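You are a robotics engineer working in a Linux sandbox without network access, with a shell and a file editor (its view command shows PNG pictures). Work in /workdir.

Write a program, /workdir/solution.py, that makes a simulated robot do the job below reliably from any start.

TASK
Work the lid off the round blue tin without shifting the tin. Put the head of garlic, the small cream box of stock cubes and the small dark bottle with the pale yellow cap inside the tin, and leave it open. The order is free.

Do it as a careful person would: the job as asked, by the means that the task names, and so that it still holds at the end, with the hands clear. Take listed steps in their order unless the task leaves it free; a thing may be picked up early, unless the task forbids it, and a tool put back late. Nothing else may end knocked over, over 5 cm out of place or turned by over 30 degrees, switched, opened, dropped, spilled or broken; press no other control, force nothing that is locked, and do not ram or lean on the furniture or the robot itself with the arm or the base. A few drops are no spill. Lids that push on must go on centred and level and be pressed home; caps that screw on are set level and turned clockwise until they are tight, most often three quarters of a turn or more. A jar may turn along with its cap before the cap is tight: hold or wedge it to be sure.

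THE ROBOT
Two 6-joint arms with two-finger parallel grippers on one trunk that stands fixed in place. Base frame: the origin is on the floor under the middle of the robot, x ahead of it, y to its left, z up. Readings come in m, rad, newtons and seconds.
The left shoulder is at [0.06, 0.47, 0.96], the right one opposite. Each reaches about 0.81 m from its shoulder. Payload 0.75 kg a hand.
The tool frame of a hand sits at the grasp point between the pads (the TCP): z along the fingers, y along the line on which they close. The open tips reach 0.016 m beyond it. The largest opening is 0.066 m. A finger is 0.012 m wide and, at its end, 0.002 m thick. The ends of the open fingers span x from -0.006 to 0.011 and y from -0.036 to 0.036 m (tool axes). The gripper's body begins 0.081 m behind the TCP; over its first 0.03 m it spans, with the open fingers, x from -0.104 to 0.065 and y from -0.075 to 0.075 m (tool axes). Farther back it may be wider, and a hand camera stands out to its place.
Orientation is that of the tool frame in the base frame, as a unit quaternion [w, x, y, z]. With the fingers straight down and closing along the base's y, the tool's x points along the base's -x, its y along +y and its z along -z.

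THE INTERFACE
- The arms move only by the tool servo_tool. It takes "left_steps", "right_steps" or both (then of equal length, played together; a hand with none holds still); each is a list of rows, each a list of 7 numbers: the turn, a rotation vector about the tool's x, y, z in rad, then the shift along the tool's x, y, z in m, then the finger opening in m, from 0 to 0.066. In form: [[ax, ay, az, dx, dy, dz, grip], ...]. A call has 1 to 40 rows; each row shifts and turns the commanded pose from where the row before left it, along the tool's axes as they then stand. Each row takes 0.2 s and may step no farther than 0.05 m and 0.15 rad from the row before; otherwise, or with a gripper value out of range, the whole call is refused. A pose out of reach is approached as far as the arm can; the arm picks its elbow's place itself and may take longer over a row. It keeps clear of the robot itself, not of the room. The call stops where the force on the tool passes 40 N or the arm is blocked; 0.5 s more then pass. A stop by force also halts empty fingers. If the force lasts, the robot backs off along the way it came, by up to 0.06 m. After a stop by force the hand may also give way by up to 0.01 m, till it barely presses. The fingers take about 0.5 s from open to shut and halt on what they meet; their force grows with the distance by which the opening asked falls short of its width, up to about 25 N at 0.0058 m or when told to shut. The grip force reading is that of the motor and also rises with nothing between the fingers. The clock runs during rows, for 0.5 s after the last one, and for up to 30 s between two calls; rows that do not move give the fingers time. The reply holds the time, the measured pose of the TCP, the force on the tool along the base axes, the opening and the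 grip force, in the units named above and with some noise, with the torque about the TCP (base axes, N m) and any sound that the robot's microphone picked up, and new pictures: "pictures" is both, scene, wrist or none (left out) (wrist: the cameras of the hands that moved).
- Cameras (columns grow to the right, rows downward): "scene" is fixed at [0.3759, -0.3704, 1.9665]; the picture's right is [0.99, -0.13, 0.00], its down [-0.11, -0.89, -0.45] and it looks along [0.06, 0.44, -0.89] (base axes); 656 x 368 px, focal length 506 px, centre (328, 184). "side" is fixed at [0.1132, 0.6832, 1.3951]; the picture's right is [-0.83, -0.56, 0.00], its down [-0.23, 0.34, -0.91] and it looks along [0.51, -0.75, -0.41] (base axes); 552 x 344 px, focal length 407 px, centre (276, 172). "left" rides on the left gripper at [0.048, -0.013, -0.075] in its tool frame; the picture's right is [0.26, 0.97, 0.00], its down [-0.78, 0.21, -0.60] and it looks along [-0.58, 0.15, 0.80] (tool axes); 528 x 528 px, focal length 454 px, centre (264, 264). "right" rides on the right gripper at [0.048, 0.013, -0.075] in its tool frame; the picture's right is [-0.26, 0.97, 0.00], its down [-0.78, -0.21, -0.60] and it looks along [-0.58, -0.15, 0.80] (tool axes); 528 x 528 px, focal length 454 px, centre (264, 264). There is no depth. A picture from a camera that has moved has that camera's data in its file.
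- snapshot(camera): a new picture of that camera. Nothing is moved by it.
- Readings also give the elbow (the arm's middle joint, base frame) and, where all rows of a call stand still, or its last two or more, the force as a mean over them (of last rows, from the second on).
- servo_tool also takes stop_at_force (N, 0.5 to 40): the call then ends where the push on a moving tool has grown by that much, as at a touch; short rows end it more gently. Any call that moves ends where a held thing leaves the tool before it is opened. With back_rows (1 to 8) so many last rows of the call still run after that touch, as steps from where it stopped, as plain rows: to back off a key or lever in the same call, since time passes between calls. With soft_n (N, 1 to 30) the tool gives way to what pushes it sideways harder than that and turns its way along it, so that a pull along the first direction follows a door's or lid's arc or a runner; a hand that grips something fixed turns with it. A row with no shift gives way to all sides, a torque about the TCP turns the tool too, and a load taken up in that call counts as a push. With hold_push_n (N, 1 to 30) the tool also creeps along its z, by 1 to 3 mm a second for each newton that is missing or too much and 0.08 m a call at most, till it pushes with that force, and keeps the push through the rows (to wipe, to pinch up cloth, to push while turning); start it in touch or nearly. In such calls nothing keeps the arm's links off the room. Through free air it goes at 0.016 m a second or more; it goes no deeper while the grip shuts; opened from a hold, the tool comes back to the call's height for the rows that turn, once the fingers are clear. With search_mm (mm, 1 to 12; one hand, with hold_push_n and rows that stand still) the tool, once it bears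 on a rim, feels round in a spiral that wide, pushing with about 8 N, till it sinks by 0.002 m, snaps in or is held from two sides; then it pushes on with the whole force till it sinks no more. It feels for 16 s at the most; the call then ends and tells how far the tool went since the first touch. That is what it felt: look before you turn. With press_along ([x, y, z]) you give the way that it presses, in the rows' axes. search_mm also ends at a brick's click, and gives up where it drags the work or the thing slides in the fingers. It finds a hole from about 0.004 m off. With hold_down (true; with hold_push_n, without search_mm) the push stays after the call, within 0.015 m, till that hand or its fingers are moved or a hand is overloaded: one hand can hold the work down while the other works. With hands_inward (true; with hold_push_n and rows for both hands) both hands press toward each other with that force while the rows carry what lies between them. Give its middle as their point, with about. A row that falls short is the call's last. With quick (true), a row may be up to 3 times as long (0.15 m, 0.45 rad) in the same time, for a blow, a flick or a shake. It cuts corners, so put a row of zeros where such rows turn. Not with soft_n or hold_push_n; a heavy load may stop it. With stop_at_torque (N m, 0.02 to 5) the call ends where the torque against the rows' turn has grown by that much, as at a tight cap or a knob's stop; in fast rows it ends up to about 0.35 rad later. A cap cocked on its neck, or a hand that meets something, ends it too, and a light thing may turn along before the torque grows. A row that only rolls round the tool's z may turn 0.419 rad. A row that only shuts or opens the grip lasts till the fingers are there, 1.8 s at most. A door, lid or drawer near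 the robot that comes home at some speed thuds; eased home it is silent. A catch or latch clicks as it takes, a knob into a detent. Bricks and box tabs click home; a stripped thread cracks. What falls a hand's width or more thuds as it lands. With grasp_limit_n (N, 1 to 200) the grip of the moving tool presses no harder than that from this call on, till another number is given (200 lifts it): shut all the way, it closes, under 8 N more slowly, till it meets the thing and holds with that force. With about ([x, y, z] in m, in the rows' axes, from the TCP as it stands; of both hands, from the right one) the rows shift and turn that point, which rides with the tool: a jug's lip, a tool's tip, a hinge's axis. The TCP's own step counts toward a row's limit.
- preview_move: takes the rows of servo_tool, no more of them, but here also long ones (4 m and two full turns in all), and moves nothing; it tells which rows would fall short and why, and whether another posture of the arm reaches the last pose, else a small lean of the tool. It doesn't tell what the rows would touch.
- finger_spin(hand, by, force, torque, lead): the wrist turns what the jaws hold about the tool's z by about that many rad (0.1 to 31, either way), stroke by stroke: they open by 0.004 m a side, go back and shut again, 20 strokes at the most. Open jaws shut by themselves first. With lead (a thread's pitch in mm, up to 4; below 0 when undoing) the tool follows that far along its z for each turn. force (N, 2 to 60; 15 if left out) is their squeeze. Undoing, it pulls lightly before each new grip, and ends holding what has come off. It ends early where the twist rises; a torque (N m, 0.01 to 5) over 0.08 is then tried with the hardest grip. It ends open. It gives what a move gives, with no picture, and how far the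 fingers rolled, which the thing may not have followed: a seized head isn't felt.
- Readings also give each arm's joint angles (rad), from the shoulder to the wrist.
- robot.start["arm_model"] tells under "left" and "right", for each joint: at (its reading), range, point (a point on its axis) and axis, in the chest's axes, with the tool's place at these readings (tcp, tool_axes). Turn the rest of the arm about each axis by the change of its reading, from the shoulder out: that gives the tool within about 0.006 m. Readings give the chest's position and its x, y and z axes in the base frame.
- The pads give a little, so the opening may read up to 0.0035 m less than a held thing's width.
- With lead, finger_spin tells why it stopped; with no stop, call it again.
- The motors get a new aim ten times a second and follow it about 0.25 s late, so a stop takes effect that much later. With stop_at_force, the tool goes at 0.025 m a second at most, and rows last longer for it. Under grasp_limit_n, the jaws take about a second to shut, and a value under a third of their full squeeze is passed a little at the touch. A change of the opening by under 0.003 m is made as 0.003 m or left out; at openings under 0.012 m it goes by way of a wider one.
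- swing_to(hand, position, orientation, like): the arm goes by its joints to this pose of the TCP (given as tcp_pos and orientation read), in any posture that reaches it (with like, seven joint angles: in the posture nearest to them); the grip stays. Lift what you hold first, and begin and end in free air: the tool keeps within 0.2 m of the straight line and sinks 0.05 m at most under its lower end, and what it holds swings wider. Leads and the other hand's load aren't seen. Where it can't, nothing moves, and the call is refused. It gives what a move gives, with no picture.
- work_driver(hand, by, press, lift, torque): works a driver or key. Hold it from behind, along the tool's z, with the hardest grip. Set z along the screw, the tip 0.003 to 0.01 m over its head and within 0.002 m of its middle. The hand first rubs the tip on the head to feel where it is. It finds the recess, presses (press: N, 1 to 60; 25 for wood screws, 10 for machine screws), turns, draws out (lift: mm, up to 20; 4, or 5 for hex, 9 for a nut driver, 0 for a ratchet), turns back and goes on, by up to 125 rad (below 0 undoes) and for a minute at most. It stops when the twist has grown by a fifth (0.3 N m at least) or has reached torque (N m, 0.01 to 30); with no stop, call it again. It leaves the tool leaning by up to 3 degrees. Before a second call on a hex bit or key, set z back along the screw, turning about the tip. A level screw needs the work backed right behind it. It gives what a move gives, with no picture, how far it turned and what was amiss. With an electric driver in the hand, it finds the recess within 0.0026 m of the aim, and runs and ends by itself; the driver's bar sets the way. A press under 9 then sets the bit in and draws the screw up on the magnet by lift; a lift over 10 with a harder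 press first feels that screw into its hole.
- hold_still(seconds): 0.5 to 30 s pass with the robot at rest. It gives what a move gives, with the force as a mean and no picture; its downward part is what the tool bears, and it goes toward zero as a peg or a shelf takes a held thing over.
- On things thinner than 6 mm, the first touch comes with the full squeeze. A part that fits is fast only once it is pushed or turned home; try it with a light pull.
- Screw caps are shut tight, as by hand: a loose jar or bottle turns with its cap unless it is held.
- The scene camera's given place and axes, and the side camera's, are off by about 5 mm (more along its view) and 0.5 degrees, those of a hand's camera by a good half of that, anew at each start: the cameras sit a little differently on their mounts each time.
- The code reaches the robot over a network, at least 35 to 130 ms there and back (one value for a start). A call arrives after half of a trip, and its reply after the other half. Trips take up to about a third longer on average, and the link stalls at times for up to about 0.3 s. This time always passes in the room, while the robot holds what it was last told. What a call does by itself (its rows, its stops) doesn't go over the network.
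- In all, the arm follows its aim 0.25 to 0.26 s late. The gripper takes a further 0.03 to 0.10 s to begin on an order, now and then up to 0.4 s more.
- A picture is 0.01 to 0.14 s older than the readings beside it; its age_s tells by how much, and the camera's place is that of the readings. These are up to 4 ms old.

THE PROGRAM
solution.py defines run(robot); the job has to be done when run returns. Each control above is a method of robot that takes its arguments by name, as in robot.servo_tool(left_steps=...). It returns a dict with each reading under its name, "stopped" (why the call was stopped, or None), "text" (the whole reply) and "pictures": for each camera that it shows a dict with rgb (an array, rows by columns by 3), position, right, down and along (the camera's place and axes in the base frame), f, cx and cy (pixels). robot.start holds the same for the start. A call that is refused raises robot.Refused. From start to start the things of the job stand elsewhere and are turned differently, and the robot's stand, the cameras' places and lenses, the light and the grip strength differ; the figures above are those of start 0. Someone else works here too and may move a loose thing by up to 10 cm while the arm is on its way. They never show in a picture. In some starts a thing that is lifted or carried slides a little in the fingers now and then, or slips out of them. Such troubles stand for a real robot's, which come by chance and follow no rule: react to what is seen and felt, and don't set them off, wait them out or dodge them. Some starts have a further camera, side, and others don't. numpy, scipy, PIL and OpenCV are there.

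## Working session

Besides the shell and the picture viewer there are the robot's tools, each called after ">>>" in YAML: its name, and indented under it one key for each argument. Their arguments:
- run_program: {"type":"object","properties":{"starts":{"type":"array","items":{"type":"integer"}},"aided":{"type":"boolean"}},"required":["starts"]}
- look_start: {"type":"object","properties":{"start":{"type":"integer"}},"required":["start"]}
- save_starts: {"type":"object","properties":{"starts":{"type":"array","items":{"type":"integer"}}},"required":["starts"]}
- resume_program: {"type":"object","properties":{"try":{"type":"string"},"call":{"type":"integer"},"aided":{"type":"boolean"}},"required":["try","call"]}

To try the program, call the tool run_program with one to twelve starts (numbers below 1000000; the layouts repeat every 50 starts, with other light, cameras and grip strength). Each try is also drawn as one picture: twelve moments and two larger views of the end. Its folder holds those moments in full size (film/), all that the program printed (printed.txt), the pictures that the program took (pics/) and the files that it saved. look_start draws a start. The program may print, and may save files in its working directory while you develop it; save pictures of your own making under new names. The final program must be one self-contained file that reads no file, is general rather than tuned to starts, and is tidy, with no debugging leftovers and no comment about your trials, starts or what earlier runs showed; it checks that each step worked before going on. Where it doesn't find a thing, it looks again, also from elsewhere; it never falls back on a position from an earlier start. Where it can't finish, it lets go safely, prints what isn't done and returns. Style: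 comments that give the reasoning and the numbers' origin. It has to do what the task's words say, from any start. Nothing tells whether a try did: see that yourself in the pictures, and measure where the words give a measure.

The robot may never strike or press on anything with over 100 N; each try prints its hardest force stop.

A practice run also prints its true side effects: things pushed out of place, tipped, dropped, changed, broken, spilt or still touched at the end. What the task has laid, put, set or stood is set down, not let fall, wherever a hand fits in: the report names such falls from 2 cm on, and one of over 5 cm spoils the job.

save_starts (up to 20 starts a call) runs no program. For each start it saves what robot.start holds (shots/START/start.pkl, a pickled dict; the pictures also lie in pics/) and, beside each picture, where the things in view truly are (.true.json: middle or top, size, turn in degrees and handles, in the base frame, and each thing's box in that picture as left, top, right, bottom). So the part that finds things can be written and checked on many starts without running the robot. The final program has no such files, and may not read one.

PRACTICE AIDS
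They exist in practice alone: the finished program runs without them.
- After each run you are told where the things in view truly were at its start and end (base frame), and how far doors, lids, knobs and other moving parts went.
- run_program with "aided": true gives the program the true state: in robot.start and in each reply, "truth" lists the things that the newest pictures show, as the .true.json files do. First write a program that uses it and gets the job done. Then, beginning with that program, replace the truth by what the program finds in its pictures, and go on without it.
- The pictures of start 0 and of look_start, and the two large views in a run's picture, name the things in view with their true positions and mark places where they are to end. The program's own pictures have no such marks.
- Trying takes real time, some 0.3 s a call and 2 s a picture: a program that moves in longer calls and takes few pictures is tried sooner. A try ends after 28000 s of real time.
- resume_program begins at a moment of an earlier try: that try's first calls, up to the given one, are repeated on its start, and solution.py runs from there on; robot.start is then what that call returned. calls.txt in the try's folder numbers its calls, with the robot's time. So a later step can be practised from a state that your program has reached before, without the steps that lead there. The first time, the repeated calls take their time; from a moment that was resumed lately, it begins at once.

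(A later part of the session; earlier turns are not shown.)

```bash
cd /workdir; cat src/a_head.py src/b_arm.py
```

```text
"""Open the round blue tin and put the garlic, the stock cubes and the small bottle into it."""

import itertools
from collections import Counter
from types import SimpleNamespace

import cv2
import numpy as np
from scipy.optimize import least_squares
from scipy.spatial.transform import Rotation

# Sizes in metres, measured on the counter and on the things themselves.
COUNTER = 0.91
TIN_RADIUS, RIM, TIN_FLOOR = 0.098, 0.995, 0.914
LID_RADIUS, LID_TOP, LID_SKIRT = 0.1003, 0.995, 0.014
KNOB_HEIGHT = 0.015
OPEN = 0.066
UP = np.array([0.0, 0.0, 1.0])


class Trouble(Exception):
    """A step did not work; the text says what was seen or felt."""


def turn(vector):
    """The rotation matrix of a rotation vector, or of each in an array of them."""
    vector = np.array(vector, float)
    return Rotation.from_rotvec(vector.reshape(-1, 3)).as_matrix().reshape(vector.shape + (3,))


def turn_between(a, b):
    """The rotation vector, in base axes, that takes orientation a to b."""
    return Rotation.from_matrix(b @ a.T).as_rotvec()


def about(axis, angle):
    """Turns about a base axis (0, 1, 2 for x, y, z) by one angle or by an array of them."""
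    matrix = np.zeros(np.shape(angle) + (3, 3))
    i, j = (axis + 1) % 3, (axis + 2) % 3
    matrix[..., axis, axis] = 1
    matrix[..., i, i] = matrix[..., j, j] = np.cos(angle)
    matrix[..., j, i] = np.sin(angle)
    matrix[..., i, j] = -matrix[..., j, i]
    return matrix


def tool_axes(heading, tilt, roll=0.0):
    """Fingers down but swung forward by tilt toward heading; unrolled, the camera is behind."""
    return about(2, heading) @ about(1, np.pi - tilt) @ about(2, roll)


def level(angle):
    return np.array([np.cos(angle), np.sin(angle), 0.0])


def at_height(point, z):
    return np.array([point[0], point[1], z])


def apart(a, b):
    """Distance as seen from above."""
    return np.linalg.norm(np.asarray(a)[..., :2] - np.asarray(b)[..., :2], axis=-1)


def ramp(x, low, high):
    return np.clip((x - low) / (high - low), 0.0, 1.0)


def grid(*values):
    """All combinations of the values, as one flat array for each."""
    return [v.ravel() for v in np.meshgrid(*values, indexing="ij")]


# ---------------------------------------------------------------------------------- the arms

# Link lengths and the kink of the upper arm follow from robot.start["arm_model"].
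SHOULDER = {"left": np.array([0.06, 0.47, 0.96]), "right": np.array([0.06, -0.47, 0.96])}
SIGNS = {"left": np.array([-1, 1, 1, -1, 1, -1]), "right": np.ones(6)}
UPPER_ARM, FOREARM, HAND, KINK = 0.30594, 0.3, 0.1997, 0.1974
# The wrist's joints stay about 0.1 rad inside their ranges, which leaves room for the
# calibration and for the friction lead.
WRIST_BEND, WRIST_ROLL = 2.10, 2.9
# A nearly straight wrist has to spin its two roll joints to make the smallest turn.
WRIST_STRAIGHT = 0.2
# How far the wrist may get from the shoulder, and what that adds to a plan's cost. Toward
# full stretch (0.606) the joints' friction alone reads as nearly the 40 N that stop a move.
STRETCHES = ((0.580, 0.0), (0.590, 2.0), (0.597, 5.0))


def forward(side, q):
    """The TCP's position and axes for six joint angles."""
    swing = about(2, q[0])
    fore = swing @ about(1, q[1] + q[2])
    axes = fore @ about(2, q[3]) @ about(1, q[4]) @ about(2, q[5])
    elbow = SHOULDER[side] + swing @ about(1, q[1] + KINK)[:, 2] * UPPER_ARM
    return elbow + fore[:, 2] * FOREARM + axes[:, 2] * HAND, axes


def inverse(side, pos, axes):
    """Joint angles (elbow up) and the wrist's distance, for one pose or an array of them."""
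    wrist = pos - axes[..., 2] * HAND - SHOULDER[side]
    span = np.linalg.norm(wrist, axis=-1)
    cosine = np.minimum(span, 0.602) ** 2 - UPPER_ARM ** 2 - FOREARM ** 2
    bend = np.arccos(np.clip(cosine / (2 * UPPER_ARM * FOREARM), -1, 1))
    swing = np.arctan2(wrist[..., 1], wrist[..., 0])
    lift = (np.arctan2(np.hypot(wrist[..., 0], wrist[..., 1]), wrist[..., 2])
            - np.arctan2(FOREARM * np.sin(bend), UPPER_ARM + FOREARM * np.cos(bend)))
    rest = np.swapaxes(about(2, swing) @ about(1, lift + bend), -1, -2) @ axes
    q = np.stack([swing, lift - KINK, bend + KINK,
                  np.arctan2(rest[..., 1, 2], rest[..., 0, 2]),
                  np.arccos(np.clip(rest[..., 2, 2], -1, 1)),
                  np.arctan2(rest[..., 2, 1], -rest[..., 2, 0])], axis=-1)
    return q, span


def between(a, b, step, angle, roll=0.0):
    """Poses from a (left out) to b. The wrist goes straight, so it stays within reach. Of
    the turn, roll is made about the tool's own z and the rest by the shortest way."""
    swing = turn_between(a[1], b[1] @ about(2, -roll))
    wrist_a, wrist_b = a[0] - a[1][:, 2] * HAND, b[0] - b[1][:, 2] * HAND
    whole = np.linalg.norm(swing + roll * a[1][:, 2])
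    n = int(np.ceil(max(np.linalg.norm(b[0] - a[0]) / step, whole / angle, 1e-6)))
    part = np.arange(1, n + 1) / n
    axes = turn(part[:, None] * swing) @ a[1] @ about(2, part * roll)
    return list(zip(wrist_a + part[:, None] * (wrist_b - wrist_a) + axes[..., 2] * HAND, axes))


class Reach:
    """What an arm gets at, with its wrist no farther from the shoulder than stretch."""

    def __init__(self, arm, stretch=STRETCHES[0][0]):
        self.side, self.shift, self.stretch = arm.side, arm.shift, stretch
        self.shoulder = SHOULDER[arm.side] + arm.shift

    def heading(self, point):
        d = point - self.shoulder
        return np.arctan2(d[..., 1], d[..., 0])

    def judge(self, pos, axes):
        """Whether the poses are near enough, and whether they suit the wrist."""
        q, span = inverse(self.side, pos - self.shift, axes)
        return ((span <= self.stretch) & (q[..., 4] < WRIST_BEND),
                (q[..., 4] > WRIST_STRAIGHT) & (np.abs(q[..., [3, 5]]) < WRIST_ROLL).all(axis=-1))

    def covers(self, pos, axes):
        return np.logical_and(*self.judge(pos, axes))

    def lean(self, pos, axes):
        """Bring poses into reach by swinging the fingers away from the shoulder."""
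        pos, axes = np.broadcast_arrays(np.asarray(pos)[..., None], axes)
        pos, axes = pos[..., 0], axes.copy()
        out = np.cross(pos - self.shoulder, UP)
        out /= np.linalg.norm(out, axis=-1, keepdims=True)
        flat_pos, flat_out, flat = pos.reshape(-1, 3), out.reshape(-1, 3), axes.reshape(-1, 3, 3)
        left = np.arange(len(flat))
        for _ in range(30):
            left = left[~self.judge(flat_pos[left], flat[left])[0]]
            if not len(left):
                break
            flat[left] = turn(0.03 * flat_out[left]) @ flat[left]
        return pos, axes

    def pull_in(self, pos, axes):
        """Bring poses into reach by moving them level toward the shoulder, then by leaning."""
        wrist = pos - axes[..., 2] * HAND - self.shoulder
        allowed = np.sqrt(np.maximum((self.stretch - 0.001) ** 2 - wrist[..., 2:] ** 2, 0.01))
        excess = 1 - allowed / np.linalg.norm(wrist[..., :2], axis=-1, keepdims=True)
        return self.lean(pos - np.maximum(excess, 0) * wrist * [1, 1, 0], axes)


class Arm:
    """One arm, moved and read in true coordinates.

    Two errors lie between a command and the fingertips. Friction makes each joint stop short
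    of its aim, so commands lead the wanted path by that much. And the joints are read a few
    degrees off, which calibrate() measures with the hand's camera.
    """

    def __init__(self, robot, side):
        self.robot, self.side = robot, side
        self.offset, self.shift, self.eye_error = np.zeros(6), np.zeros(3), np.zeros(3)
        self.opening, self.heard = OPEN, ""
        self.take(robot.start)
        self.start_anew()

    def take(self, reply):
        self.joints = np.delete(reply[self.side + "_joint angles"], 2) * SIGNS[self.side]
        self.width = reply[self.side + "_width"]
        lines = reply.get("text", "").splitlines()
        self.heard += "".join(line for line in lines if line.startswith("heard"))

    def start_anew(self):
        """After a stop or a swing the robot's commanded pose is the measured one."""
        self.aim = forward(self.side, self.joints)
        self.way, self.trim = np.zeros(6), np.zeros(6)

    def pose(self):
        pos, axes = forward(self.side, self.joints + self.offset)
        return pos + self.shift, axes

    def solve(self, pos, axes):
        """The joint readings at which the hand truly has this pose."""
        return inverse(self.side, pos - self.shift, axes)[0] - self.offset

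    def lag(self, q, way):
        """Where the joints rest relative to their aim after moving the given ways (rad).

        Both parts were measured by moving each joint to and fro; the shoulder's grow with
        the reach, as its load does.
        """
        far = apart(forward(self.side, q)[0], SHOULDER[self.side]) - 0.36
        sag = np.array([0, 2 + 50 * far, 1 - 15 * far, 0, 2 + 15 * far, 0])
        friction = np.array([2.5, 15.5 + 21 * far, 8.5, 4, 4.5, 3])
        return (sag - way * friction) / 1000

    def rows(self, path):
        """The rows that take the hand along the path; the aim moves on with them."""
        rows, q = [], self.joints
        for pose in path:
            goal = self.solve(*pose)
            goal[4] = min(goal[4], WRIST_BEND + 0.07)
            # A joint that has under 3 mrad to go is led only in part, so it does not hunt.
            self.way = np.clip(self.way + (goal - q) / 0.003, -1, 1)
            q = goal
            pos, axes = forward(self.side, q - self.lag(q, self.way))
            aim = pos - self.trim[:3], turn(-self.trim[3:]) @ axes
            for pos, axes in between(self.aim, aim, 0.045, 0.14):
                rows.append([*(self.aim[1].T @ turn_between(self.aim[1], axes)).tolist(),
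                             *(self.aim[1].T @ (pos - self.aim[0])).tolist(), self.opening])
                self.aim = pos, axes
        return rows + [[0.0] * 6 + [self.opening]]

    def send(self, rows, **options):
        """Play the rows. False after a force stop that stretch explains; Trouble after others."""
        for k in range(0, len(rows), 40):
            reply = self.robot.servo_tool(**{self.side + "_steps": rows[k:k + 40]}, **options)
            self.take(reply)
            stop = reply["stopped"] or ("out of reach" if "out of reach" in reply["text"] else "")
            if stop:
                self.start_anew()
                if "force" in stop and inverse(self.side, *self.aim)[1] > 0.555:
                    return False
                raise Trouble(f"the {self.side} arm stopped: {stop.split(';')[0]}")
        return True

    def follow(self, poses, step=0.03):
        """Go through the poses, by at most step (m) a row."""
        path = [self.pose()]
        for pose in poses:
            part = between(path[-1], pose, step, 0.1)
            roll = np.array([self.solve(*each)[5] for each in path[-1:] + part])
            # A jump of a whole turn means that the short way crosses the end of the roll's range.
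            if np.abs(np.diff(roll)).max() > 4.5:
                part = between(path[-1], pose, step, 0.1, roll[-1] - roll[0])
            path += part
        for _ in range(4):
            if self.send(self.rows(path[1:] or path)):
                return
            pos, axes = self.pose()
            off = [np.linalg.norm(p - pos) + 0.1 * np.linalg.norm(a - axes) for p, a in path]
            path = path[np.argmin(off):]
        raise Trouble(f"the {self.side} arm keeps being stopped by force")

    def settle(self, pose, across=0.0015, up=0.0025):
        """Take out what is left of the error, in free air. Up and down the shoulder's friction
        is large, and steps under 2.5 mm do not move it. Free moves end within 1 cm, so a hand
        that stays higher than that rests on something and must not be pushed on."""
        for _ in range(2):
            miss = self.pose()[0] - pose[0]
            if miss[2] > 0.012 or (np.linalg.norm(miss[:2]) < across and abs(miss[2]) < up):
                break
            led = forward(self.side, self.joints - self.lag(self.joints, self.way))
            trim = np.r_[led[0] - self.aim[0], turn_between(self.aim[1], led[1])]
            self.trim = np.clip(trim, -0.02, 0.02)
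            self.follow([pose])
        return self.pose()[0] - pose[0]

    def grip(self, opening, **options):
        self.opening = float(np.clip(opening, 0.0, OPEN))
        for _ in range(3):
            if self.send([[0.0] * 6 + [self.opening]] * 2, **options):
                break

    def holds(self):
        """The thinnest thing of the job is 2 cm across, so empty jaws shut much farther."""
        return self.opening == 0 and self.width > 0.012

    def swing(self, pos, axes):
        """Go by the joints to a pose as it is read, and into the posture that inverse() has."""
        x, y, z, w = Rotation.from_matrix(axes).as_quat()
        like = np.insert(inverse(self.side, pos, axes)[0] * SIGNS[self.side], 2, 0.0)
        self.take(self.robot.swing_to(hand=self.side, position=pos.tolist(),
                                      orientation=[w, x, y, z], like=like.tolist()))
        self.start_anew()

    def look(self):
        """A picture from the hand, placed where the camera truly is."""
        view = View(self.robot.snapshot(camera=self.side)["pictures"][self.side])
        pos, axes = forward(self.side, self.joints)
        view.joints = self.joints
        view.mount = (view.eye - pos) @ axes, view.axes @ axes
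        self.place(view)
        view.hide_fingers(self.width)
        return view

    def place(self, view):
        pos, axes = forward(self.side, view.joints + self.offset)
        view.hand = pos + self.shift, axes
        view.eye = view.hand[0] + axes @ (view.mount[0] - self.eye_error)
        view.axes = view.mount[1] @ axes.T
```

```bash
cd /workdir; cat src/c_vision.py src/c_things.py
```

```text
# ------------------------------------------------------------------------------ the pictures

# The outline of an open finger's end in tool axes, and the wider part behind it.
FINGER = np.array([[0.0168, 0.0572, -0.030], [0.0088, 0.0333, 0.016],
                   [-0.0014, 0.0333, 0.016], [-0.0175, 0.0377, -0.030]])
FINGER_ROOT = np.array([[0.026, 0.060, -0.050], [0.026, 0.039, -0.050],
                        [-0.030, 0.039, -0.058], [-0.030, 0.060, -0.058]])


def blur(image, sigma):
    return cv2.GaussianBlur(image, (0, 0), sigma)


class View:
    """A picture with its camera. Colours are kept as logarithms, so that shade only changes
    the light and a colour cast only adds a constant to the two tints."""

    def __init__(self, picture):
        self.rgb = picture["rgb"]
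        self.eye = np.array(picture["position"], float)
        self.axes = np.array([picture["right"], picture["down"], picture["along"]], float)
        self.f = picture["f"]
        self.centre = np.array([picture["cx"], picture["cy"]]) - 0.5
        self.smooth = blur(self.rgb.astype(np.float32), 0.8)
        logs = np.log(self.smooth + 6)
        self.red = logs[..., 0] - logs[..., 1]
        self.yellow = logs[..., 1] - logs[..., 2]
        self.warm = self.red + self.yellow
        # Light is counted from that of the beige counter, which fills much of any picture.
        beige = logs[..., 0][(self.warm > 0.1) & (self.warm < 0.5)]
        usual = float(np.percentile(beige if beige.size > 1000 else logs, 70))
        self.light = logs[..., 0] - usual
        self.white = logs[..., 2] - np.abs(self.yellow) - usual
        self.free = np.ones(self.light.shape, np.float32)

    def project(self, points):
        local = (np.asarray(points) - self.eye) @ self.axes.T
        return self.centre + self.f * local[..., :2] / np.maximum(local[..., 2:], 1e-3)

    def ray(self, pixels):
        d = (np.asarray(pixels, float) - self.centre) / self.f
        d = d @ self.axes[:2] + self.axes[2]
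        return d / np.linalg.norm(d, axis=-1, keepdims=True)

    def on_level(self, pixels, z):
        d = self.ray(pixels)
        return self.eye + d * (z - self.eye[2]) / np.minimum(d[..., 2:], -1e-3)

    def sample(self, image, pixels):
        """Values of an image at the pixels; zero outside the picture."""
        flat = np.asarray(pixels, np.float32).reshape(-1, 2)
        rows = np.pad(flat, ((0, -len(flat) % 1024), (0, 0))).reshape(-1, 1024, 2)
        values = cv2.remap(image, rows, None, cv2.INTER_LINEAR).ravel()
        return values[:len(flat)].reshape(pixels.shape[:-1])

    def at(self, image, points):
        """Values of an image at points in space; NaN where they are out of sight."""
        pixels = self.project(points)
        return np.where(self.sample(self.free, pixels) > 0.99, self.sample(image, pixels), np.nan)

    def halo(self, centres, radius, count=12):
        """A ring round each centre, square to the line of sight: the outline of a ball."""
        sight = centres - self.eye
        across = np.cross(sight, self.axes[0])
        across /= np.linalg.norm(across, axis=-1, keepdims=True)
        other = np.cross(sight, across) / np.linalg.norm(sight, axis=-1, keepdims=True)
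        a = np.arange(count)[:, None] * 2 * np.pi / count
        return centres[:, None] + radius * (np.cos(a) * across[:, None] + np.sin(a) * other[:, None])

    def hide(self, points, margin=2):
        hull = cv2.convexHull(np.clip(self.project(points), -4000, 4000).astype(np.int32))
        cv2.fillConvexPoly(self.free, hull, 0)
        cv2.polylines(self.free, [hull], True, 0, 2 * margin + 1)

    def hide_fingers(self, width):
        self.free[:] = 1
        finger = np.vstack([FINGER, FINGER_ROOT]) + [0, (width - OPEN) / 2, 0]
        for side in (1, -1):
            self.hide(self.hand[0] + (finger * [1, side, 1]) @ self.hand[1].T)


def share(values, low, high):
    """How far the values have come from low to high, on average. Hidden ones count as 0.3."""
    return np.nan_to_num(ramp(values, low, high), nan=0.3).mean(axis=-1)


def rings(profile, n=48):
    """Points on a body of revolution, from its (radius, height) pairs."""
    a = np.arange(n) * 2 * np.pi / n
    return np.vstack([np.c_[r * np.cos(a), r * np.sin(a), np.full(n, z)] for r, z in profile])


def along_line(view, pos, axes, corners, spacing=4.0):
    """Evenly spread points on a line of the body, with their outward normals in the picture."""
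    px = view.project(pos + corners @ axes.T)
    length = np.r_[0, np.cumsum(np.linalg.norm(np.diff(px, axis=0), axis=1))]
    count = int(np.clip(length[-1] / spacing, 24, 240))
    at = (np.arange(count) + 0.5) * length[-1] / count
    k = np.clip(np.searchsorted(length, at) - 1, 0, len(px) - 2)
    part = ((at - length[k]) / (length[k + 1] - length[k] + 1e-9))[:, None]
    d = px[k + 1] - px[k]
    d /= np.linalg.norm(d, axis=1, keepdims=True) + 1e-9
    return corners[k] + part * (corners[k + 1] - corners[k]), np.c_[d[:, 1], -d[:, 0]]


def silhouette(body):
    """The outline of a convex body, as a function of the view and the body's pose."""
    def outline(view, pos, axes):
        px = view.project(pos + body @ axes.T).astype(np.float32)
        hull = cv2.convexHull(px, returnPoints=False).ravel()
        return along_line(view, pos, axes, body[np.r_[hull, hull[0]]])
    return outline


def finger_outline(view, pos, axes):
    parts = [along_line(view, pos, axes, line, 3) for line in (FINGER[::-1], FINGER * [1, -1, 1])]
    return np.vstack([p[0] for p in parts]), np.vstack([p[1] for p in parts])


def find_edges(view, feature, px, normals, reach):
    """Along each normal: how far off the steepest fall of the feature lies, and how deep it is."""
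    side = int(np.clip(reach / 3, 2, 5))
    steps = np.arange(-reach - side, reach + side + 1)
    lines = px[:, None] + steps[None, :, None] * normals[:, None]
    kernel = np.r_[np.arange(1, side + 1), 0, -np.arange(side, 0, -1)].astype(np.float32)
    kernel /= kernel[:side].sum()
    free = cv2.erode(view.sample(view.free, lines), np.ones((1, len(kernel))))[:, side:-side] > 0.99
    fall = cv2.filter2D(view.sample(feature, lines), -1, kernel[None])[:, side:-side] * free
    best = np.argmax(fall * (1 - 0.3 * (steps[side:-side] / reach) ** 2), axis=1)
    i, k = np.arange(len(px)), np.clip(best, 1, 2 * reach - 1)
    a, b, c = fall[i, k - 1], fall[i, k], fall[i, k + 1]
    fine = np.clip(0.5 * (a - c) / np.minimum(a - 2 * b + c, -1e-6), -1, 1)
    return k + fine - reach, fall[i, best], free[:, reach]


class Fit:
    """Moves an outline onto the edges of a feature image that is high inside the thing.

    spread says how far the pose may be off (three shifts, three turns); the search narrows
    through reaches (pixels); a fall of the feature by step counts as a full edge.
    """

    def __init__(self, view, feature, outline, pos, axes, spread, reaches, step=0.3):
        spread, x = np.asarray(spread, float), np.zeros(6)

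        def pose(x):
            return pos + x[:3] * spread[:3], turn(x[3:] * spread[3:]) @ axes

        def pixels(x):
            p, r = pose(x)
            return view.project(p + points @ r.T)

        def across(x):
            return (pixels(x) * normals).sum(axis=1)

        for reach in reaches:
            points, normals = outline(view, *pose(x))
            off, fall, seen = find_edges(view, feature, pixels(x), normals, reach)
            edges = pixels(x) + off[:, None] * normals
            goal, trust = across(x) + off, ramp(fall, 0.3 * step, step)
            for scale in np.geomspace(reach, max(1.0, reach / 6), 5):
                now = across(x)
                slope = np.stack([(across(x + 1e-3 * e) - now) / 1e-3 for e in np.eye(6)], axis=1)
                weight = trust / (1 + ((goal - now) / scale) ** 2) ** 2 / (2.0 + scale) ** 2
                x = x + np.linalg.solve(slope.T @ (slope * weight[:, None]) + np.eye(6),
                                        slope.T @ (weight * (goal - now)) - x)
        hit = trust * (np.abs(goal - across(x)) < 2.5) * seen
        self.pos, self.axes = pose(x)
        self.quality = hit.sum() / max(seen.sum(), 1)
        self.seen = seen.mean()
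        self.edges = edges[hit > 0.2]


LID_OUTLINE = silhouette(rings([(LID_RADIUS, 0.0)], 96))
TIN_OUTLINE = silhouette(rings([(TIN_RADIUS, 0.0), (TIN_RADIUS, COUNTER - RIM)], 96))


def reaches_for(view, centre, distance):
    """Search widths in pixels, from what the distance makes at the centre down to a few."""
    first = distance * view.f / np.linalg.norm(centre - view.eye)
    return np.geomspace(np.clip(first, 6, 70), 4, 6).round().astype(int).tolist() + [4]


def fit_lid(view, centre, spread=0.03, rise=0.03, tip=0.06):
    """The edge of the lid's top. The walls get less light and are under half as blue."""
    blue = view.smooth[..., 2] - view.smooth[..., 0]
    top = blue[(view.yellow < -0.35) & (view.free > 0)]
    feature = np.clip(blue / max(np.percentile(top, 70) if top.size else 0, 40), 0.15, 1.0)
    return Fit(view, feature.astype(np.float32), LID_OUTLINE, centre, np.eye(3),
               [spread, spread, rise, tip, tip, 0], reaches_for(view, centre, 1.4 * spread))


def fit_tin(view, centre):
    """The open tin's outline: blue outside and grey inside, it is colder than the counter."""
    return Fit(view, ramp(view.warm, 0.2, -0.1), TIN_OUTLINE, centre, np.eye(3),
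               [0.01, 0.01, 0, 0, 0, 0], reaches_for(view, centre, 0.02))


def blueness(view, centres):
    """How much of a lid-sized disc round each centre has the lid's deep blue."""
    disc = np.asarray(centres)[..., None, :] + rings([(0.03, 0), (0.06, 0), (0.085, 0)], 12)
    return share(-view.at(view.yellow, disc), 0.25, 0.4)


def find_lid(view, z):
    """The middle of the lid's top, taken to lie at height z; None if it is not in view."""
    x, y = grid(np.arange(0.25, 0.85, 0.01), np.arange(-0.7, 0.8, 0.01))
    centres = np.c_[x, y, np.full(len(x), z)]
    score = blueness(view, centres)
    if score.max() < 0.7:
        return None
    middle = centres[score > score.max() - 0.02].mean(axis=0)
    fit = fit_lid(view, middle, spread=0.02, rise=0.0, tip=0.0)
    return fit.pos if fit.quality > 0.4 else middle


def bare(view, points):
    """Whether the picture shows plain counter or steel at the points: no deep colour or dark."""
    plain = ((view.light > -1.3) & (np.abs(view.red - 0.04) < 0.16)
             & (np.abs(view.yellow - 0.07) < 0.18))
    return view.at(blur(plain.astype(np.float32), 2), points) > 0.5


def find_eye_error(views):
    """The camera sits up to 3 mm off its given place; the fingertips in its pictures show it."""
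    found = []
    for view in views:
        view.free[:] = 1
        dark = 1 - ramp(np.log(view.smooth.max(axis=2) + 6), 4.1, 4.9)
        fit = Fit(view, dark, finger_outline, *view.hand, [0.004] * 3 + [0] * 3, (40, 30, 16, 8, 4))
        if fit.quality > 0.6:
            found.append((fit.pos - view.hand[0]) @ view.hand[1])
    return np.median(found, axis=0) if found else np.zeros(3)


def calibrate(arm, views, centre):
    """Find the joint offsets with which all views show the lid level and at the given centre."""
    sights = []
    for view in views:
        fit = fit_lid(view, centre)
        if fit.quality > 0.45 and fit.seen > 0.4:
            sights.append((view, fit.edges))
    if len(sights) < 3:
        return False
    # Expected sizes: 2 to 3 degrees a joint, and the scene camera's error for the centre.
    spread = np.array([0.02, 0.015, 0.015, 0.045, 0.03, 0.045, 0.012, 0.012, 0.004])

    def misses(x):
        arm.offset, arm.shift = np.split(x * spread, [6])
        parts = [x]
        for view, edges in sights:
            arm.place(view)
            out = view.on_level(edges, centre[2]) - centre
            out /= np.linalg.norm(out, axis=1, keepdims=True)
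            rim = centre + LID_RADIUS * out
            tangent = view.project(rim + 0.001 * np.cross(UP, out)) - view.project(rim)
            normal = tangent[:, ::-1] * [1, -1] / np.linalg.norm(tangent, axis=1, keepdims=True)
            # The points of one outline err together: a view counts as six of one pixel each.
            parts.append(((edges - view.project(rim)) * normal).sum(axis=1) * np.sqrt(6 / len(edges)))
        return np.concatenate(parts)

    best = least_squares(misses, np.r_[arm.offset, arm.shift] / spread).x
    arm.miss = np.sqrt(np.sum(misses(best)[9:] ** 2) / (6 * len(sights)))
    return arm.miss < 4.0


# -------------------------------------------------------------------------------- the things

def placed(points, pos, heading):
    """Where points of a body lie, for each of an array of places and headings."""
    return pos[:, None] + np.asarray(points) @ np.swapaxes(about(2, heading), 1, 2)


def coloured(view, points, yellow, red, leeway):
    """Whether the points are well lit and have these tints, give or take a camera's cast."""
    off = np.abs(view.at(view.yellow, points) - yellow) + np.abs(view.at(view.red, points) - red)
    return share(off, leeway + 0.15, leeway) * share(view.at(view.light, points), -1.1, -0.7)


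def on_counter(view, ring):
    """1 where most of the ring is beige counter, down to 0.5 where none of it is."""
    beige = np.minimum(view.at(view.warm, ring), 0.2 * view.at(view.light, ring) + 0.25)
    return 0.5 + 0.5 * ramp(share(beige, 0.02, 0.1), 0.2, 0.7)


class Thing:
    """A thing in one of the ways that it can rest: how it looks, and how it is taken.

    match() scores places from 0 to 1 by comparing the picture just inside and just outside the
    outline that the thing would have there. grasps() lists poses of the hand with their costs.
    Its colours are those of the pictures, in the logarithms of View.
    """

    headings = (0.0,)                   # turns that match() has to be tried with
    depths = ((0.0, 0.0),)              # how much deeper the fingers may go, each with its cost
    tips, tip_cost = (0.0,), 0.0        # how far it may be tipped when set down (rad)
    asides = np.arange(-0.4, 0.41, 0.2)  # how far the hand may be turned in the tin (rad)
    hovers = (0.0,)                     # how far short of the floor, where the hand won't fit
    slot_cost, crowding = 15.0, 10.0    # costs a metre: off its slot, and toward the jars

    def __init__(self, pos, heading=0.0, score=0.0):
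        self.pos, self.heading, self.score = np.array(pos, float), heading, score
        self.weight = np.zeros((2, 2))

    def merge(self, seen, view):
        """Take a sighting in. Across the view it is good to about a hundredth of the distance;
        along it, an error in the camera's height counts the more the flatter the view is."""
        line = seen.pos - view.eye
        ahead = line[:2] / (np.linalg.norm(line[:2]) + 1e-9)
        across = 0.01 * np.linalg.norm(line)
        along = across + 0.005 * np.linalg.norm(line[:2]) / abs(line[2])
        weight = np.eye(2) / across ** 2 + np.outer(ahead, ahead) * (along ** -2 - across ** -2)
        self.weight += weight
        self.pos[:2] += np.linalg.solve(self.weight, weight @ (seen.pos - self.pos)[:2])
        self.heading = seen.heading

    def solid(self):
        return Solid(self.pos, self.radius, self.pos[2] + self.height)

    def held(self, pos, axes):
        """Its middle and its hull in the axes of a hand that shuts on it; the jaws centre it."""
        middle = ((self.pos - pos) @ axes) * [1, 0, 1]
        return middle, middle + self.hull @ about(2, self.heading).T @ axes


class Knob(Thing):
    """The lid's chrome knob. The lid's top is what it stands on."""

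    height, width, squeeze, release = KNOB_HEIGHT, 0.020, 200, 0.05
    hold = np.array([0.002, 0.0, 0.007])    # its place between the pads, in tool axes

    @classmethod
    def match(cls, view, pos, heading, inside):
        inner, outer = (view.at(view.yellow, view.halo(pos + 0.002 * UP, r)) for r in (0.006, 0.014))
        return share(inner - outer, 0.1, 0.35)


class Garlic(Thing):
    height, radius, width, squeeze, release = 0.023, 0.025, 0.046, 14, 0.057
    hull = rings([(0.01, -0.023), (0.02, -0.016), (0.024, -0.004), (0.02, 0.009), (0.004, 0.023)], 10)
    openings, depths = ((OPEN, 0.0),), ((0.004, 0.0), (0.0, 1.0))
    slot, tilts = np.radians(240), np.r_[0.2:0.95:0.1, 0.97, 1.03]
    tips, tip_cost = np.arange(0.1, -0.66, -0.05), 0.5
    hovers = 0.0, 0.005, 0.01, 0.015, 0.025, 0.035

    @classmethod
    def match(cls, view, pos, heading, inside):
        """A plain pinkish ball: less yellow than the counter, redder and lighter than the tin."""
        core, inner, outer = (view.halo(pos, r) for r in (0.008, 0.0175, 0.028))

        def fall(image, a=inner, b=outer):
            return view.at(image, a) - view.at(image, b)

        if inside:
            edge = 0.5 * fall(view.red) + 0.2 * np.clip(fall(view.light), -0.3, 0.3)
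        else:
            edge = 0.25 * np.clip(fall(view.light), 0.0, 0.2) - fall(view.yellow)
        uneven = np.abs(fall(view.warm, core, inner)) + 0.12 * np.abs(fall(view.light, core, inner))
        score = share(edge, 0.015, 0.07) * share(uneven, 0.13, 0.055)
        score *= coloured(view, core, 0.02, 0.05, 0.15)
        return score if inside else score * on_counter(view, view.halo(pos, 0.042))

    def grasps(self, reach, tilt, depth):
        """Round its widest part, from any side."""
        aside, roll = grid(np.arange(-0.9, 0.91, 0.15), np.arange(-1.2, 1.21, 0.4))
        axes = tool_axes(reach.heading(self.pos) + aside, tilt, roll)
        pos = self.pos - 0.002 * UP - axes @ [0.002, 0, 0.009 - depth]
        return pos, axes, 0.5 * aside ** 2 + roll ** 2


class Bar(Thing):
    """A thing that is longer than it is wide, and is taken across from above."""

    tilts = np.arange(0.0, 0.85, 0.1)
    tips, tip_cost, hovers = (0.0, -0.07, 0.07, -0.14, 0.14), 5.0, (0.0, 0.005, 0.01, 0.015)

    def __init_subclass__(cls):
        cls.half = np.array(cls.half)
        cls.width, cls.height = 2 * cls.half[1], cls.half[2]
        cls.hull = np.array(grid([-1, -0.5, 0, 0.5, 1], [-1, 1], [-1, 0, 1])).T * cls.half
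        # The jaws open less, at a cost, where a finger has to get in beside the tin.
        cls.openings = [(min(cls.width + spare, OPEN), cost)
                        for spare, cost in ((0.028, 0.0), (0.018, 1.0), (0.012, 3.0))]
        cls.release = min(cls.width + 0.012, OPEN)

    def solid(self):
        return Solid(self.pos, 0.0, self.pos[2] + self.height, self.half[:2], self.heading)

    def grasps(self, reach, tilt, depth):
        flip, sway, ahead = grid([0, np.pi], np.arange(-0.4, 0.41, 0.05), [0, 0.008, -0.008, 0.016])
        heading = self.heading + flip
        axes = about(2, heading) @ about(0, sway) @ tool_axes(0.0, tilt)
        point = (self.pos + about(2, self.heading) @ self.handle() - depth * UP
                 + ahead[:, None] * about(2, heading)[..., 0])
        aside = 1 - np.cos(heading - reach.heading(self.pos))
        return point - axes @ [0.002, 0, 0.007], axes, 8 * np.abs(sway) + aside + 20 * np.abs(ahead)


class Box(Bar):
    half = 0.035, 0.015, 0.025
    headings = np.arange(0, np.pi, np.pi / 12)
    squeeze, depths = 12, ((0.008, 0.0), (0.0, 1.5))
    slot, slot_cost = np.radians(115), 40.0

    def handle(self):
        return (self.height - 0.008) * UP

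    @classmethod
    def match(cls, view, pos, heading, inside):
        """The top face: a white oblong, with letters along its middle."""
        edge = np.array([[x, y, 1] for x in (-0.8, -0.4, 0, 0.4, 0.8) for y in (-1, 1)]
                        + [[x, y, 1] for x in (-1, 1) for y in (-0.6, 0, 0.6)])
        inner, outer, far = (placed(edge * cls.half + out * np.trunc(edge) * [1, 1, 0], pos, heading)
                             for out in (-0.0035, 0.0035, 0.02))
        fall = view.at(view.white, inner) - view.at(view.white, outer)
        middle = placed([[x, 0, 1] * cls.half for x in np.linspace(-0.6, 0.6, 12)], pos, heading)
        letters = share(np.abs(np.diff(view.at(view.white, middle))), 0.02, 0.1)
        score = share(fall, 0.02, 0.2) * (0.7 + 0.3 * ramp(letters, 0.05, 0.4))
        score *= coloured(view, inner, 0.06, 0.05, 0.2)
        return score if inside else score * on_counter(view, far)


class FlatBox(Box):
    half = 0.035, 0.025, 0.015
    depths = ((0.002, 0.0),)


class TallBox(Box):
    half = 0.025, 0.015, 0.035


class Bottle(Thing):
    """Upright it is taken by its cap, which stays above the tin's rim when it is set down."""

    height, radius, width, squeeze, release = 0.055, 0.019, 0.021, 200, 0.042
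    hull = rings([(0.019, z) for z in (-0.055, -0.035, -0.012, 0.015)] + [(0.0105, 0.055)], 10)
    openings = ((0.048, 0.0),)
    slot, tilts, crowding = 0.0, np.arange(0.3, 1.4, 0.05), 60.0
    tips, tip_cost = (0.0, -0.05, 0.05), 20.0

    @classmethod
    def match(cls, view, pos, heading, inside):
        """A pale yellow cap over dark contents; close by and aslant also the label's edges."""
        cap, contents = pos + 0.049 * UP, pos + 0.018 * UP
        inner, outer = view.halo(cap, 0.0075), view.halo(cap, 0.015)
        capness = view.light + 1.5 * np.minimum(view.yellow, 0.4) - 2 * np.abs(view.red - 0.07)
        score = share(view.at(capness, inner) - view.at(capness, outer), 0.05, 0.3)
        score *= coloured(view, inner, 0.25, 0.07, 0.33)
        dark = view.at(view.light, view.halo(contents, 0.013))
        score *= ramp(share(view.at(view.light, inner) - dark, 0.3, 0.7), 0.1, 0.6)
        around = view.at(view.light, view.halo(contents, 0.025))
        score *= 0.4 + 0.6 * ramp(share(around - dark, 0.1, 0.5), 0.1, 0.6)

        toward = view.eye - pos
        facing = np.arctan2(toward[:, 1], toward[:, 0])

        def band(z):
            arc = [0.019 * level(a) + z * UP for a in np.linspace(-0.8, 0.8, 7)]
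            return view.at(view.light, placed(arc, pos, facing))

        label = share(band(0.006) - band(0.014), 0.1, 0.6)
        if not inside:
            label = (label + share(band(-0.032) - band(-0.042), 0.1, 0.6)) / 2
        shown = ramp(apart(view.eye, pos) / np.abs(toward[:, 2]), 0.25, 0.6) * (toward[:, 2] < 0.5)
        return score * (1 - 0.5 * shown * ramp(label, 0.7, 0.1))

    def grasps(self, reach, tilt, depth):
        aside = np.arange(-0.8, 0.81, 0.1)
        axes = tool_axes(reach.heading(self.pos) + aside, tilt)
        return self.pos + 0.046 * UP - axes @ [0.002, 0, 0.002], axes, 0.5 * aside ** 2


class LyingBottle(Bar):
    """The bottle after a fall. It is taken round its label and laid into the tin."""

    half = 0.055, 0.019, 0.019
    headings = np.arange(0, 2 * np.pi, np.pi / 12)
    squeeze, slot, slot_cost = 200, 0.0, 5.0
    asides = np.arange(-1.4, 1.41, 0.2)

    def handle(self):
        return np.array([-0.012, 0.0, 0.002])

    @classmethod
    def match(cls, view, pos, heading, inside):
        """From foot to cap: dark, light label, dark, and the pale yellow cap."""
        def across(x, z, y=(-0.008, -0.003, 0.003, 0.008)):
            return placed([[x, side, z] for side in y], pos, heading)

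        def light(*where):
            return view.at(view.light, across(*where))

        foot, band = light(-0.045, 0.017), light(0.015, 0.017)
        beside = (-0.028, -0.025, 0.025, 0.028)
        stripes = np.hstack([light(-0.032, 0.017) - foot, light(0.005, 0.017) - band,
                             light(-0.045, 0.0, beside) - foot, light(0.015, 0.0, beside) - band])
        cap = across(0.049, 0.007, (-0.005, -0.002, 0.002, 0.005))
        score = (share(stripes, 0.15, 0.6) * share(view.at(view.light, cap) - band, 0.3, 0.7)
                 * coloured(view, cap, 0.3, 0.07, 0.25))
        ring = placed(rings([(1.0, 0.0)], 14) * [0.075, 0.04, 0.0], pos, heading)
        return score if inside else score * on_counter(view, ring)


# The box needs the most room and goes first. The bottle stands above the rim and goes last.
KINDS = {"box of stock cubes": (Box, FlatBox, TallBox),
         "head of garlic": (Garlic,),
         "small bottle": (Bottle, LyingBottle)}


def search(view, shape, around, radius, floor=COUNTER, count=4):
    """The places within radius that look most like the shape, best first."""
    inside = floor == TIN_FLOOR
    steps = np.arange(-radius, radius + 1e-6, 0.005 if radius > 0.02 else 0.003)
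    dx, dy = grid(steps, steps)
    pos = at_height(around, floor + shape.height) + np.c_[dx, dy, 0 * dx]
    # Only what lies before the robot and within 0.8 m of a shoulder can be fetched.
    near = np.minimum(*(apart(pos, shoulder) for shoulder in SHOULDER.values())) < 0.8
    pos = pos[(np.hypot(dx, dy) <= radius) & (pos[:, 0] > 0.22) & near]
    if not len(pos):
        return []
    scores = np.array([shape.match(view, pos, np.full(len(pos), heading), inside)
                       for heading in shape.headings])
    left, found = scores.max(axis=0), []
    fine = np.arange(-0.006, 0.0061, 0.0015)
    dx, dy, twist = grid(fine, fine, np.arange(-0.2, 0.21, 0.05) if len(scores) > 1 else [0.0])
    while len(found) < count and left.max() > 0.15:
        k = np.argmax(left)
        middle, heading = pos[k], shape.headings[np.argmax(scores[:, k])]
        left[apart(pos, middle) < 0.03] = 0
        # The score is flat within a few millimetres of the true place: take that flat's middle.
        for _ in range(2):
            trial = middle + np.c_[dx, dy, 0 * dx]
            score = shape.match(view, trial, heading + twist, inside)
            weight = np.exp((score - score.max()) / 0.04)
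            middle = np.average(trial, axis=0, weights=weight)
            heading += np.average(twist, weights=weight)
        found.append(shape(middle, heading, score.max()))
    return sorted(found, key=lambda thing: -thing.score)


def find(view, shapes, around, radius, least, floor=COUNTER):
    """Sightings that score at least so much. The first of the shapes is the likeliest one."""
    found = []
    for shape in shapes:
        for thing in search(view, shape, around, radius, floor):
            thing.score -= 0.15 * (shape is not shapes[0])
            found.append(thing)
    return sorted((thing for thing in found if thing.score >= least), key=lambda t: -t.score)
```

```bash
cd /workdir; cat src/d_plan.py; cat dev/hooks.py
```

```text
# ------------------------------------------------------------------------------- the planning

def along(corners, spacing):
    """Points along a line through the corners."""
    corners = np.asarray(corners, float)
    return np.vstack([np.linspace(a, b, int(np.linalg.norm(b - a) / spacing) + 2)[:-1]
                      for a, b in zip(corners, corners[1:])] + [corners[-1:]])


# The edges of one half of the hand that can come near something, in tool axes: from the
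# gripper's given sizes and from its pictures. The finger's are those of shut jaws.
FINGER_EDGES = np.vstack([
    along([[0.009, 0.003, 0.016], [0.019, 0.019, -0.035], [0.028, 0.019, -0.06]], 0.009),
    along([[-0.003, 0.003, 0.016], [-0.019, 0.019, -0.035], [-0.03, 0.019, -0.06]], 0.012),
    along([[0.009, 0.0, 0.016], [0.028, 0.0, -0.058]], 0.009)])
BODY_EDGES = np.vstack([
    along([[0.03, 0.0, -0.075], [0.03, 0.075, -0.075], [-0.03, 0.075, -0.075]], 0.015),
    along([[0.04, 0.025, -0.073], [0.065, 0.025, -0.078], [0.065, 0.008, -0.078]], 0.012),
    along([[0.065, 0.02, -0.095], [0.065, 0.02, -0.14], [0.04, 0.02, -0.22]], 0.025),
    along([[-0.05, 0.03, -0.085], [-0.11, 0.03, -0.095], [-0.11, 0.03, -0.14]], 0.02)])
# A load is carried this far above what it passes, as it may slide by 2 cm in the fingers.
HEADROOM = 0.027
HOPELESS = 40.0


def hand_points(opening):
    half = np.vstack([FINGER_EDGES + [0, opening / 2, 0], BODY_EDGES])
    return np.vstack([half, half * [1, -1, 1]])


class Solid:
    """Something that stands on the counter: a rounded rectangle up to a height. A hollow one
    is a wall 24 mm thick, so that a hand which cuts through it has points well inside it."""

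    def __init__(self, centre, radius, top, half=(0.0, 0.0), heading=0.0, hollow=False):
        self.centre, self.radius, self.top = np.asarray(centre)[:2], radius, top
        self.half, self.heading, self.hollow = half, heading, hollow

    def distance(self, points):
        x, y = points[..., 0] - self.centre[0], points[..., 1] - self.centre[1]
        if any(self.half):
            cos, sin, _ = level(self.heading)
            x, y = (np.maximum(np.abs(cos * x + sin * y) - self.half[0], 0),
                    np.maximum(np.abs(cos * y - sin * x) - self.half[1], 0))
        side, above = np.sqrt(x * x + y * y) - self.radius, points[..., 2] - self.top
        if self.hollow:
            side = np.abs(side + 0.012) - 0.012
        return np.where((side > 0) & (above > 0), np.sqrt(side * side + above * above),
                        np.maximum(side, above))


def carried(points, pos, axes):
    """Where points given in tool axes lie, for each of an array of poses."""
    return pos[..., None, :] + points @ np.swapaxes(axes, -1, -2)


def room(points, solids):
    """The least distance to any solid, for each entry along the first axis."""
    points = points.reshape(len(points), -1, 3)
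    return np.min([solid.distance(points).min(axis=1) for solid in solids], axis=0)


def tightness(gap):
    """What a gap costs. Poses are good to about 3 mm, so the cost rises steeply below 1 cm."""
    return (np.exp(np.minimum((0.008 - gap) / 0.004, 12))
            + 0.5 * np.exp(-np.maximum(gap, 0) / 0.02))


def poses_of(way, k):
    return list(zip(way[0][k], way[1][k]))


class Planner:
    """Weighs ways to bring one thing into the tin. A way that would touch something, or that
    leaves the arm's reach, costs more than HOPELESS."""

    def __init__(self, thing, tin, solids, shunned):
        self.thing, self.tin, self.shunned = thing, tin, shunned
        self.outside = solids + [Solid(tin, TIN_RADIUS, RIM)]
        self.inside = [solid for solid in solids if apart(solid.centre, tin) < TIN_RADIUS
                       or solid.top > RIM] + [Solid(tin, TIN_RADIUS + 0.022, RIM, hollow=True)]
        line = np.linspace(thing.pos, tin, 20)
        passed = [solid.top for solid in self.outside if solid.distance(line).min() < 0.07]
        self.rise = max(passed) + HEADROOM - COUNTER

    def whole_move(self, arms):
        """The pick that is cheapest together with the put that it leads to, or None."""
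        picks = []
        for choices in itertools.product(STRETCHES, self.thing.openings, self.thing.depths):
            (stretch, opening, depth), tolls = zip(*choices)
            for arm, tilt in itertools.product(arms, self.thing.tilts):
                picks += self.pick(arm, stretch, tilt, depth, opening, sum(tolls))
        best, limit, tried = None, HOPELESS, set()
        for pick in sorted(picks, key=lambda pick: pick.cost):
            grasp = pick.arm.side, pick.poses[-1][0].round(4).tobytes()
            put = grasp not in tried and self.put(pick.arm, pick.poses[-1], limit - pick.cost)
            tried.add(grasp)
            if put:
                best, limit = pick, pick.cost + put.cost
        return best

    def pick(self, arm, stretch, tilt, depth, opening, toll):
        """The best way down to the thing and up with it for one tilt of the hand, if any."""
        thing, reach = self.thing, Reach(arm, stretch)
        pos, axes, cost = thing.grasps(reach, tilt, depth)
        fine = reach.covers(pos, axes) & reach.covers(pos + 0.012 * UP, axes)
        if not fine.any():
            return []
        pos, axes, cost = pos[fine, None], axes[fine, None], cost[fine]
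        # The way in starts 7.5 cm back, where the camera has the whole thing in view.
        back = axes @ [0.012, 0.0, -0.075] * [[1.0], [0.4], [0.0]] + np.outer([0, 0.008, 0], UP)
        down = reach.pull_in(pos + back, axes)
        over = reach.pull_in(down[0][:, :1] + np.outer([0.05, 0.0], UP), down[1][:, :1])
        up = reach.pull_in(pos + np.outer([0, 0.012, 0.03, 0.06, 0.09, self.rise], UP), axes)
        hand = np.concatenate([carried(hand_points(OPEN), *over),
                               carried(hand_points(opening), *down),
                               carried(hand_points(thing.width), *up)], axis=1)
        load = thing.pos + thing.hull @ about(2, thing.heading).T + (up[0] - pos)[:, 2:, None]
        gap = np.minimum(room(hand, self.outside), hand[..., 2].min(axis=(1, 2)) - COUNTER + 0.004)
        # The jars and the cooker at the back are not known one by one. So no part of the hand
        # should get much farther back than the thing itself.
        behind = np.maximum(hand[..., 0].max(axis=(1, 2)) - thing.pos[0] - 0.03, 0)
        cost = (cost + toll + tightness(gap) + tightness(room(load, self.outside) + 0.008)
                + thing.crowding * behind + HOPELESS * ~reach.covers(*down).all(axis=1))
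        k = np.argmin(cost)
        return [SimpleNamespace(arm=arm, poses=poses_of(down, k), lift=poses_of(up, k)[1:],
                                opening=opening, cost=cost[k], gap=gap[k])]

    def put(self, arm, grasp, limit=HOPELESS):
        """The best way down into the tin for a hand that shut in the pose grasp; None if it
        costs more than limit."""
        best = None
        for stretch, toll in STRETCHES:
            put = toll < limit and self.put_within(Reach(arm, stretch), grasp, toll, limit)
            if put and put.cost < limit:
                best, limit = put, put.cost
        return best

    def put_within(self, reach, grasp, toll, limit):
        thing, tin = self.thing, self.tin
        middle, body = thing.held(*grasp)
        radius, angle, aside, tip, hover = grid(
            np.arange(0.0, 0.06, 0.011), thing.slot + np.radians(np.arange(-120, 121, 15)),
            thing.asides, thing.tips, thing.hovers)
        spot = tin + radius[:, None] * np.c_[np.cos(angle), np.sin(angle), 0 * angle]
        # A drop of 2 cm already counts as a fall, so hovering gets dear before that.
        cost = (toll + thing.tip_cost * np.abs(tip) + 0.5 * aside ** 2 + 150 * hover
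                + 700 * np.maximum(hover - 0.015, 0)
                + thing.slot_cost * apart(spot, tin + 0.05 * level(thing.slot))
                + sum(6 * ramp(apart(spot, place), 0.025, 0.0) for place in self.shunned))
        spot, aside, tip, hover, cost = (v[cost < limit] for v in (spot, aside, tip, hover, cost))
        facing = np.arctan2(-grasp[1][0, 1], grasp[1][1, 1])
        heading = reach.heading(spot) + aside
        axes = about(2, heading) @ about(1, -tip) @ (about(2, -facing) @ grasp[1])
        pos = spot - axes @ middle
        pos[:, 2] = TIN_FLOOR - (body @ axes[:, 2].T).min(axis=0) + hover
        keep = np.flatnonzero(reach.covers(pos + 0.015 * UP, axes))
        if not len(keep):
            return None
        # Only the places with most room at the bottom are worth checking all the way down.
        hand = hand_points(thing.release)
        for thinned, count in ((7, 600), (1, 60)):
            first = cost[keep] + sum(
                tightness(room(carried(points[::thinned], pos[keep], axes[keep]), self.inside))
                for points in (hand, body))
            keep = keep[np.argsort(first)[:count]]
        rises = np.outer([self.rise + COUNTER - TIN_FLOOR, 0.085, 0.06, 0.04, 0.02, 0.0], UP)
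        way = reach.lean(pos[keep, None] + rises, axes[keep, None])
        gaps = [room(carried(points, *way), self.inside) for points in (hand, body)]
        cost = (cost[keep] + tightness(gaps[0]) + tightness(gaps[1])
                + HOPELESS * ~reach.covers(*way).all(axis=1))
        k = np.argmin(cost)
        end = type(thing)(at_height(spot[keep[k]], TIN_FLOOR + thing.height),
                          thing.heading + heading[keep[k]] - facing)
        return SimpleNamespace(poses=poses_of(way, k), hover=hover[keep[k]], end=end,
                               cost=cost[k], gap=min(gaps[0][k], gaps[1][k]))




# ======== development hooks (not part of the final program) ========
import pickle as _pk, time as _tm
np.set_printoptions(precision=4, suppress=True, linewidth=220)
LOG = []; TRUTH = {}; _F = open('dbg.txt', 'w'); CLOCK = [0]
def dbg(*a): print(f'[{CLOCK[0]:.0f}]', *a, file=_F, flush=True)
def mm(x): return np.round(np.asarray(x) * 1000, 1)
def _truth(r):
    t = r.get('truth')
    if t is None: return {}
    if isinstance(t, dict): t = t['things']
    t = {o['name']: o for o in t}; TRUTH.update(t); return t
class Spy:
    def __init__(s, robot):
        s._r = robot; s.start = robot.start; s.Refused = robot.Refused; _truth(robot.start); s.reply = robot.start
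    def __getattr__(s, n):
        f = getattr(s._r, n)
        def g(**k):
            r = f(**k); t = _truth(r)
            if 'clock' in r: CLOCK[0] = r['clock']; s.reply = r
            if r.get('stopped'): dbg('STOP', n, r['stopped'])
            if 'heard' in r.get('text', ''): dbg('HEARD', [l for l in r['text'].split('\n') if 'heard' in l])
            if n == 'snapshot':
                import inspect
                LOG.append(dict(cam=k['camera'], pic=r['pictures'][k['camera']], T=t, clock=CLOCK[0], tag='>'.join(f.function for f in inspect.stack(0)[1:7][::-1] if not f.function.startswith('_') and f.function not in ('look', '<lambda>', 'do', 'run', '<module>')),
                                last={a: b for a, b in s.reply.items() if a not in ('pictures', 'truth', 'text', 'arm_model')}))
            return r
        return g
_look = Arm.look
def look(self):
    v = _look(self); LOG[-1].update(offset=self.offset.copy(), shift=self.shift.copy(), eye_error=self.eye_error.copy(), joints=self.joints.copy(), width=self.width); return v
Arm.look = look
_follow = Arm.follow
def follow(self, poses, *a, **k):
    ok = _follow(self, poses, *a, **k); p, R = self.pose()
    if not len(poses): return
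    dbg('  go', self.side[0], mm(poses[-1][0]), 'tilt', round(float(np.degrees(np.arccos(-R[2, 2])))), 'err', mm(p - poses[-1][0]), np.round(np.degrees(turn_between(poses[-1][1], R)), 1), 'trim', mm(self.trim[:3]), 'w', self.width)
    return ok
Arm.follow = follow
TN = dict(zip(KINDS, ('box of stock cubes', 'head of garlic', 'bottle of vanilla essence')))
SH = [np.zeros(3)]
def _tp(name):
    o = TRUTH.get(TN.get(name, name)); return np.array(o['centre'], float) + SH[0] if o else np.full(3, np.nan)
def _wrap(owner, name):
    def deco(w):
        f = getattr(owner, name) if owner else globals()[name]
        def _g(*a, **k): return w(f, *a, **k)
        setattr(owner, name, _g) if owner else globals().__setitem__(name, _g)
    return deco
@_wrap(Job, 'get_ready')
def _w(f, s):
    f(s)
    if 'lid' in TRUTH: SH[0] = (s.tin - TRUTH['lid']['centre']) * [1, 1, 0]
    dbg('READY', mm(s.tin), 'scene err', mm(SH[0]), [(round(a.miss, 2), np.degrees(a.offset).round(1), mm(a.shift)) for a in s.arms])
@_wrap(Job, 'spot_for_lid')
def _w(f, s):
    r = f(s); dbg('SPOT', mm(r - s.tin)); return r
@_wrap(None, 'search')
def _w(f, view, shape, around, radius, *a, **k):
    r = f(view, shape, around, radius, *a, **k)
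    n = [n for n in KINDS if shape in KINDS[n]]; t = _tp(n[0] if n else 'lid')
    dbg('  see', len(LOG) - 1, shape.__name__, radius, [(round(float(x.score), 2), mm(x.pos - t)[:2].tolist()) for x in r[:3]]); return r
@_wrap(None, 'fit_tin')
def _w(f, view, centre):
    r = f(view, centre); dbg('  tin', len(LOG) - 1, round(float(r.quality), 2), mm(r.pos - centre), 'blue', blueness(view, centre).round(2)); return r
@_wrap(Job, 'pick_up')
def _w(f, s, name, thing, pick):
    dbg('PICK', name, pick.arm.side, 'cost', round(pick.cost, 1), 'gap', mm(pick.gap), 'open', mm(pick.opening), 'err', mm(thing.pos - _tp(name)))
    r = f(s, name, thing, pick); dbg('GOT', name, 'err', mm(thing.pos - _tp(name)), 'w', pick.arm.width); return r
@_wrap(Job, 'put_in')
def _w(f, s, name, thing, pick, grasp):
    CUR[:] = name, s
    r = f(s, name, thing, pick, grasp); dbg('PUT', name, mm(r.pos - s.tin)); return r
CUR = []
@_wrap(None, 'set_down')
def _w(f, arm, way, *a):
    if TRUTH and len(way) == 6 and DATA: arm.look(); arm.robot.snapshot(camera='scene'); fit_tin(View(LOG[-1]['pic']), CUR[1].tin)
    r = f(arm, way, *a); z = ''
    if TRUTH and CUR: arm.look(); z = 'foot', mm(TRUTH[TN[CUR[0]]]['foot_top_z'][0] - TIN_FLOOR), 'tilt', TRUTH[TN[CUR[0]]]['tilt']
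    dbg('DOWN', mm(r), a, z, 'w', arm.width); return r
@_wrap(Job, 'look_inside')
def _w(f, s, name, arm, end=None):
    r = f(s, name, arm, end); dbg('INSIDE', name, r and round(float(r.score), 2), 'true-planned', end and mm(_tp(name) - end.pos), 'tilt', TRUTH.get(TN[name], {}).get('tilt')); return r
@_wrap(Arm, 'grip')
def _w(f, s, opening, **k):
    f(s, opening, **k); dbg('  grip', s.side[0], opening, s.width)
MOVES = []
@_wrap(Arm, 'send')
def _w(f, s, rows, **k):
    q0 = s.joints.copy(); r = f(s, rows, **k)
    MOVES.append(dict(side=s.side, ok=r, q0=q0, q=s.joints.copy(), aim=inverse(s.side, *s.aim)[0], way=s.way.copy(), held=s.holds(), n=len(rows), clock=CLOCK[0], grip=not np.any(np.array(rows)[:, :6]))); return r
_print = print
def print(*a, **k):
    if 'file' not in k: dbg('PRINT', *a)
    _print(*a, **k)
DATA = True
_run = run
def run(robot):
    try: _run(Spy(robot))
    finally: _pk.dump(LOG, open('log.pkl', 'wb')); _pk.dump(MOVES, open('moves.pkl', 'wb'))
```

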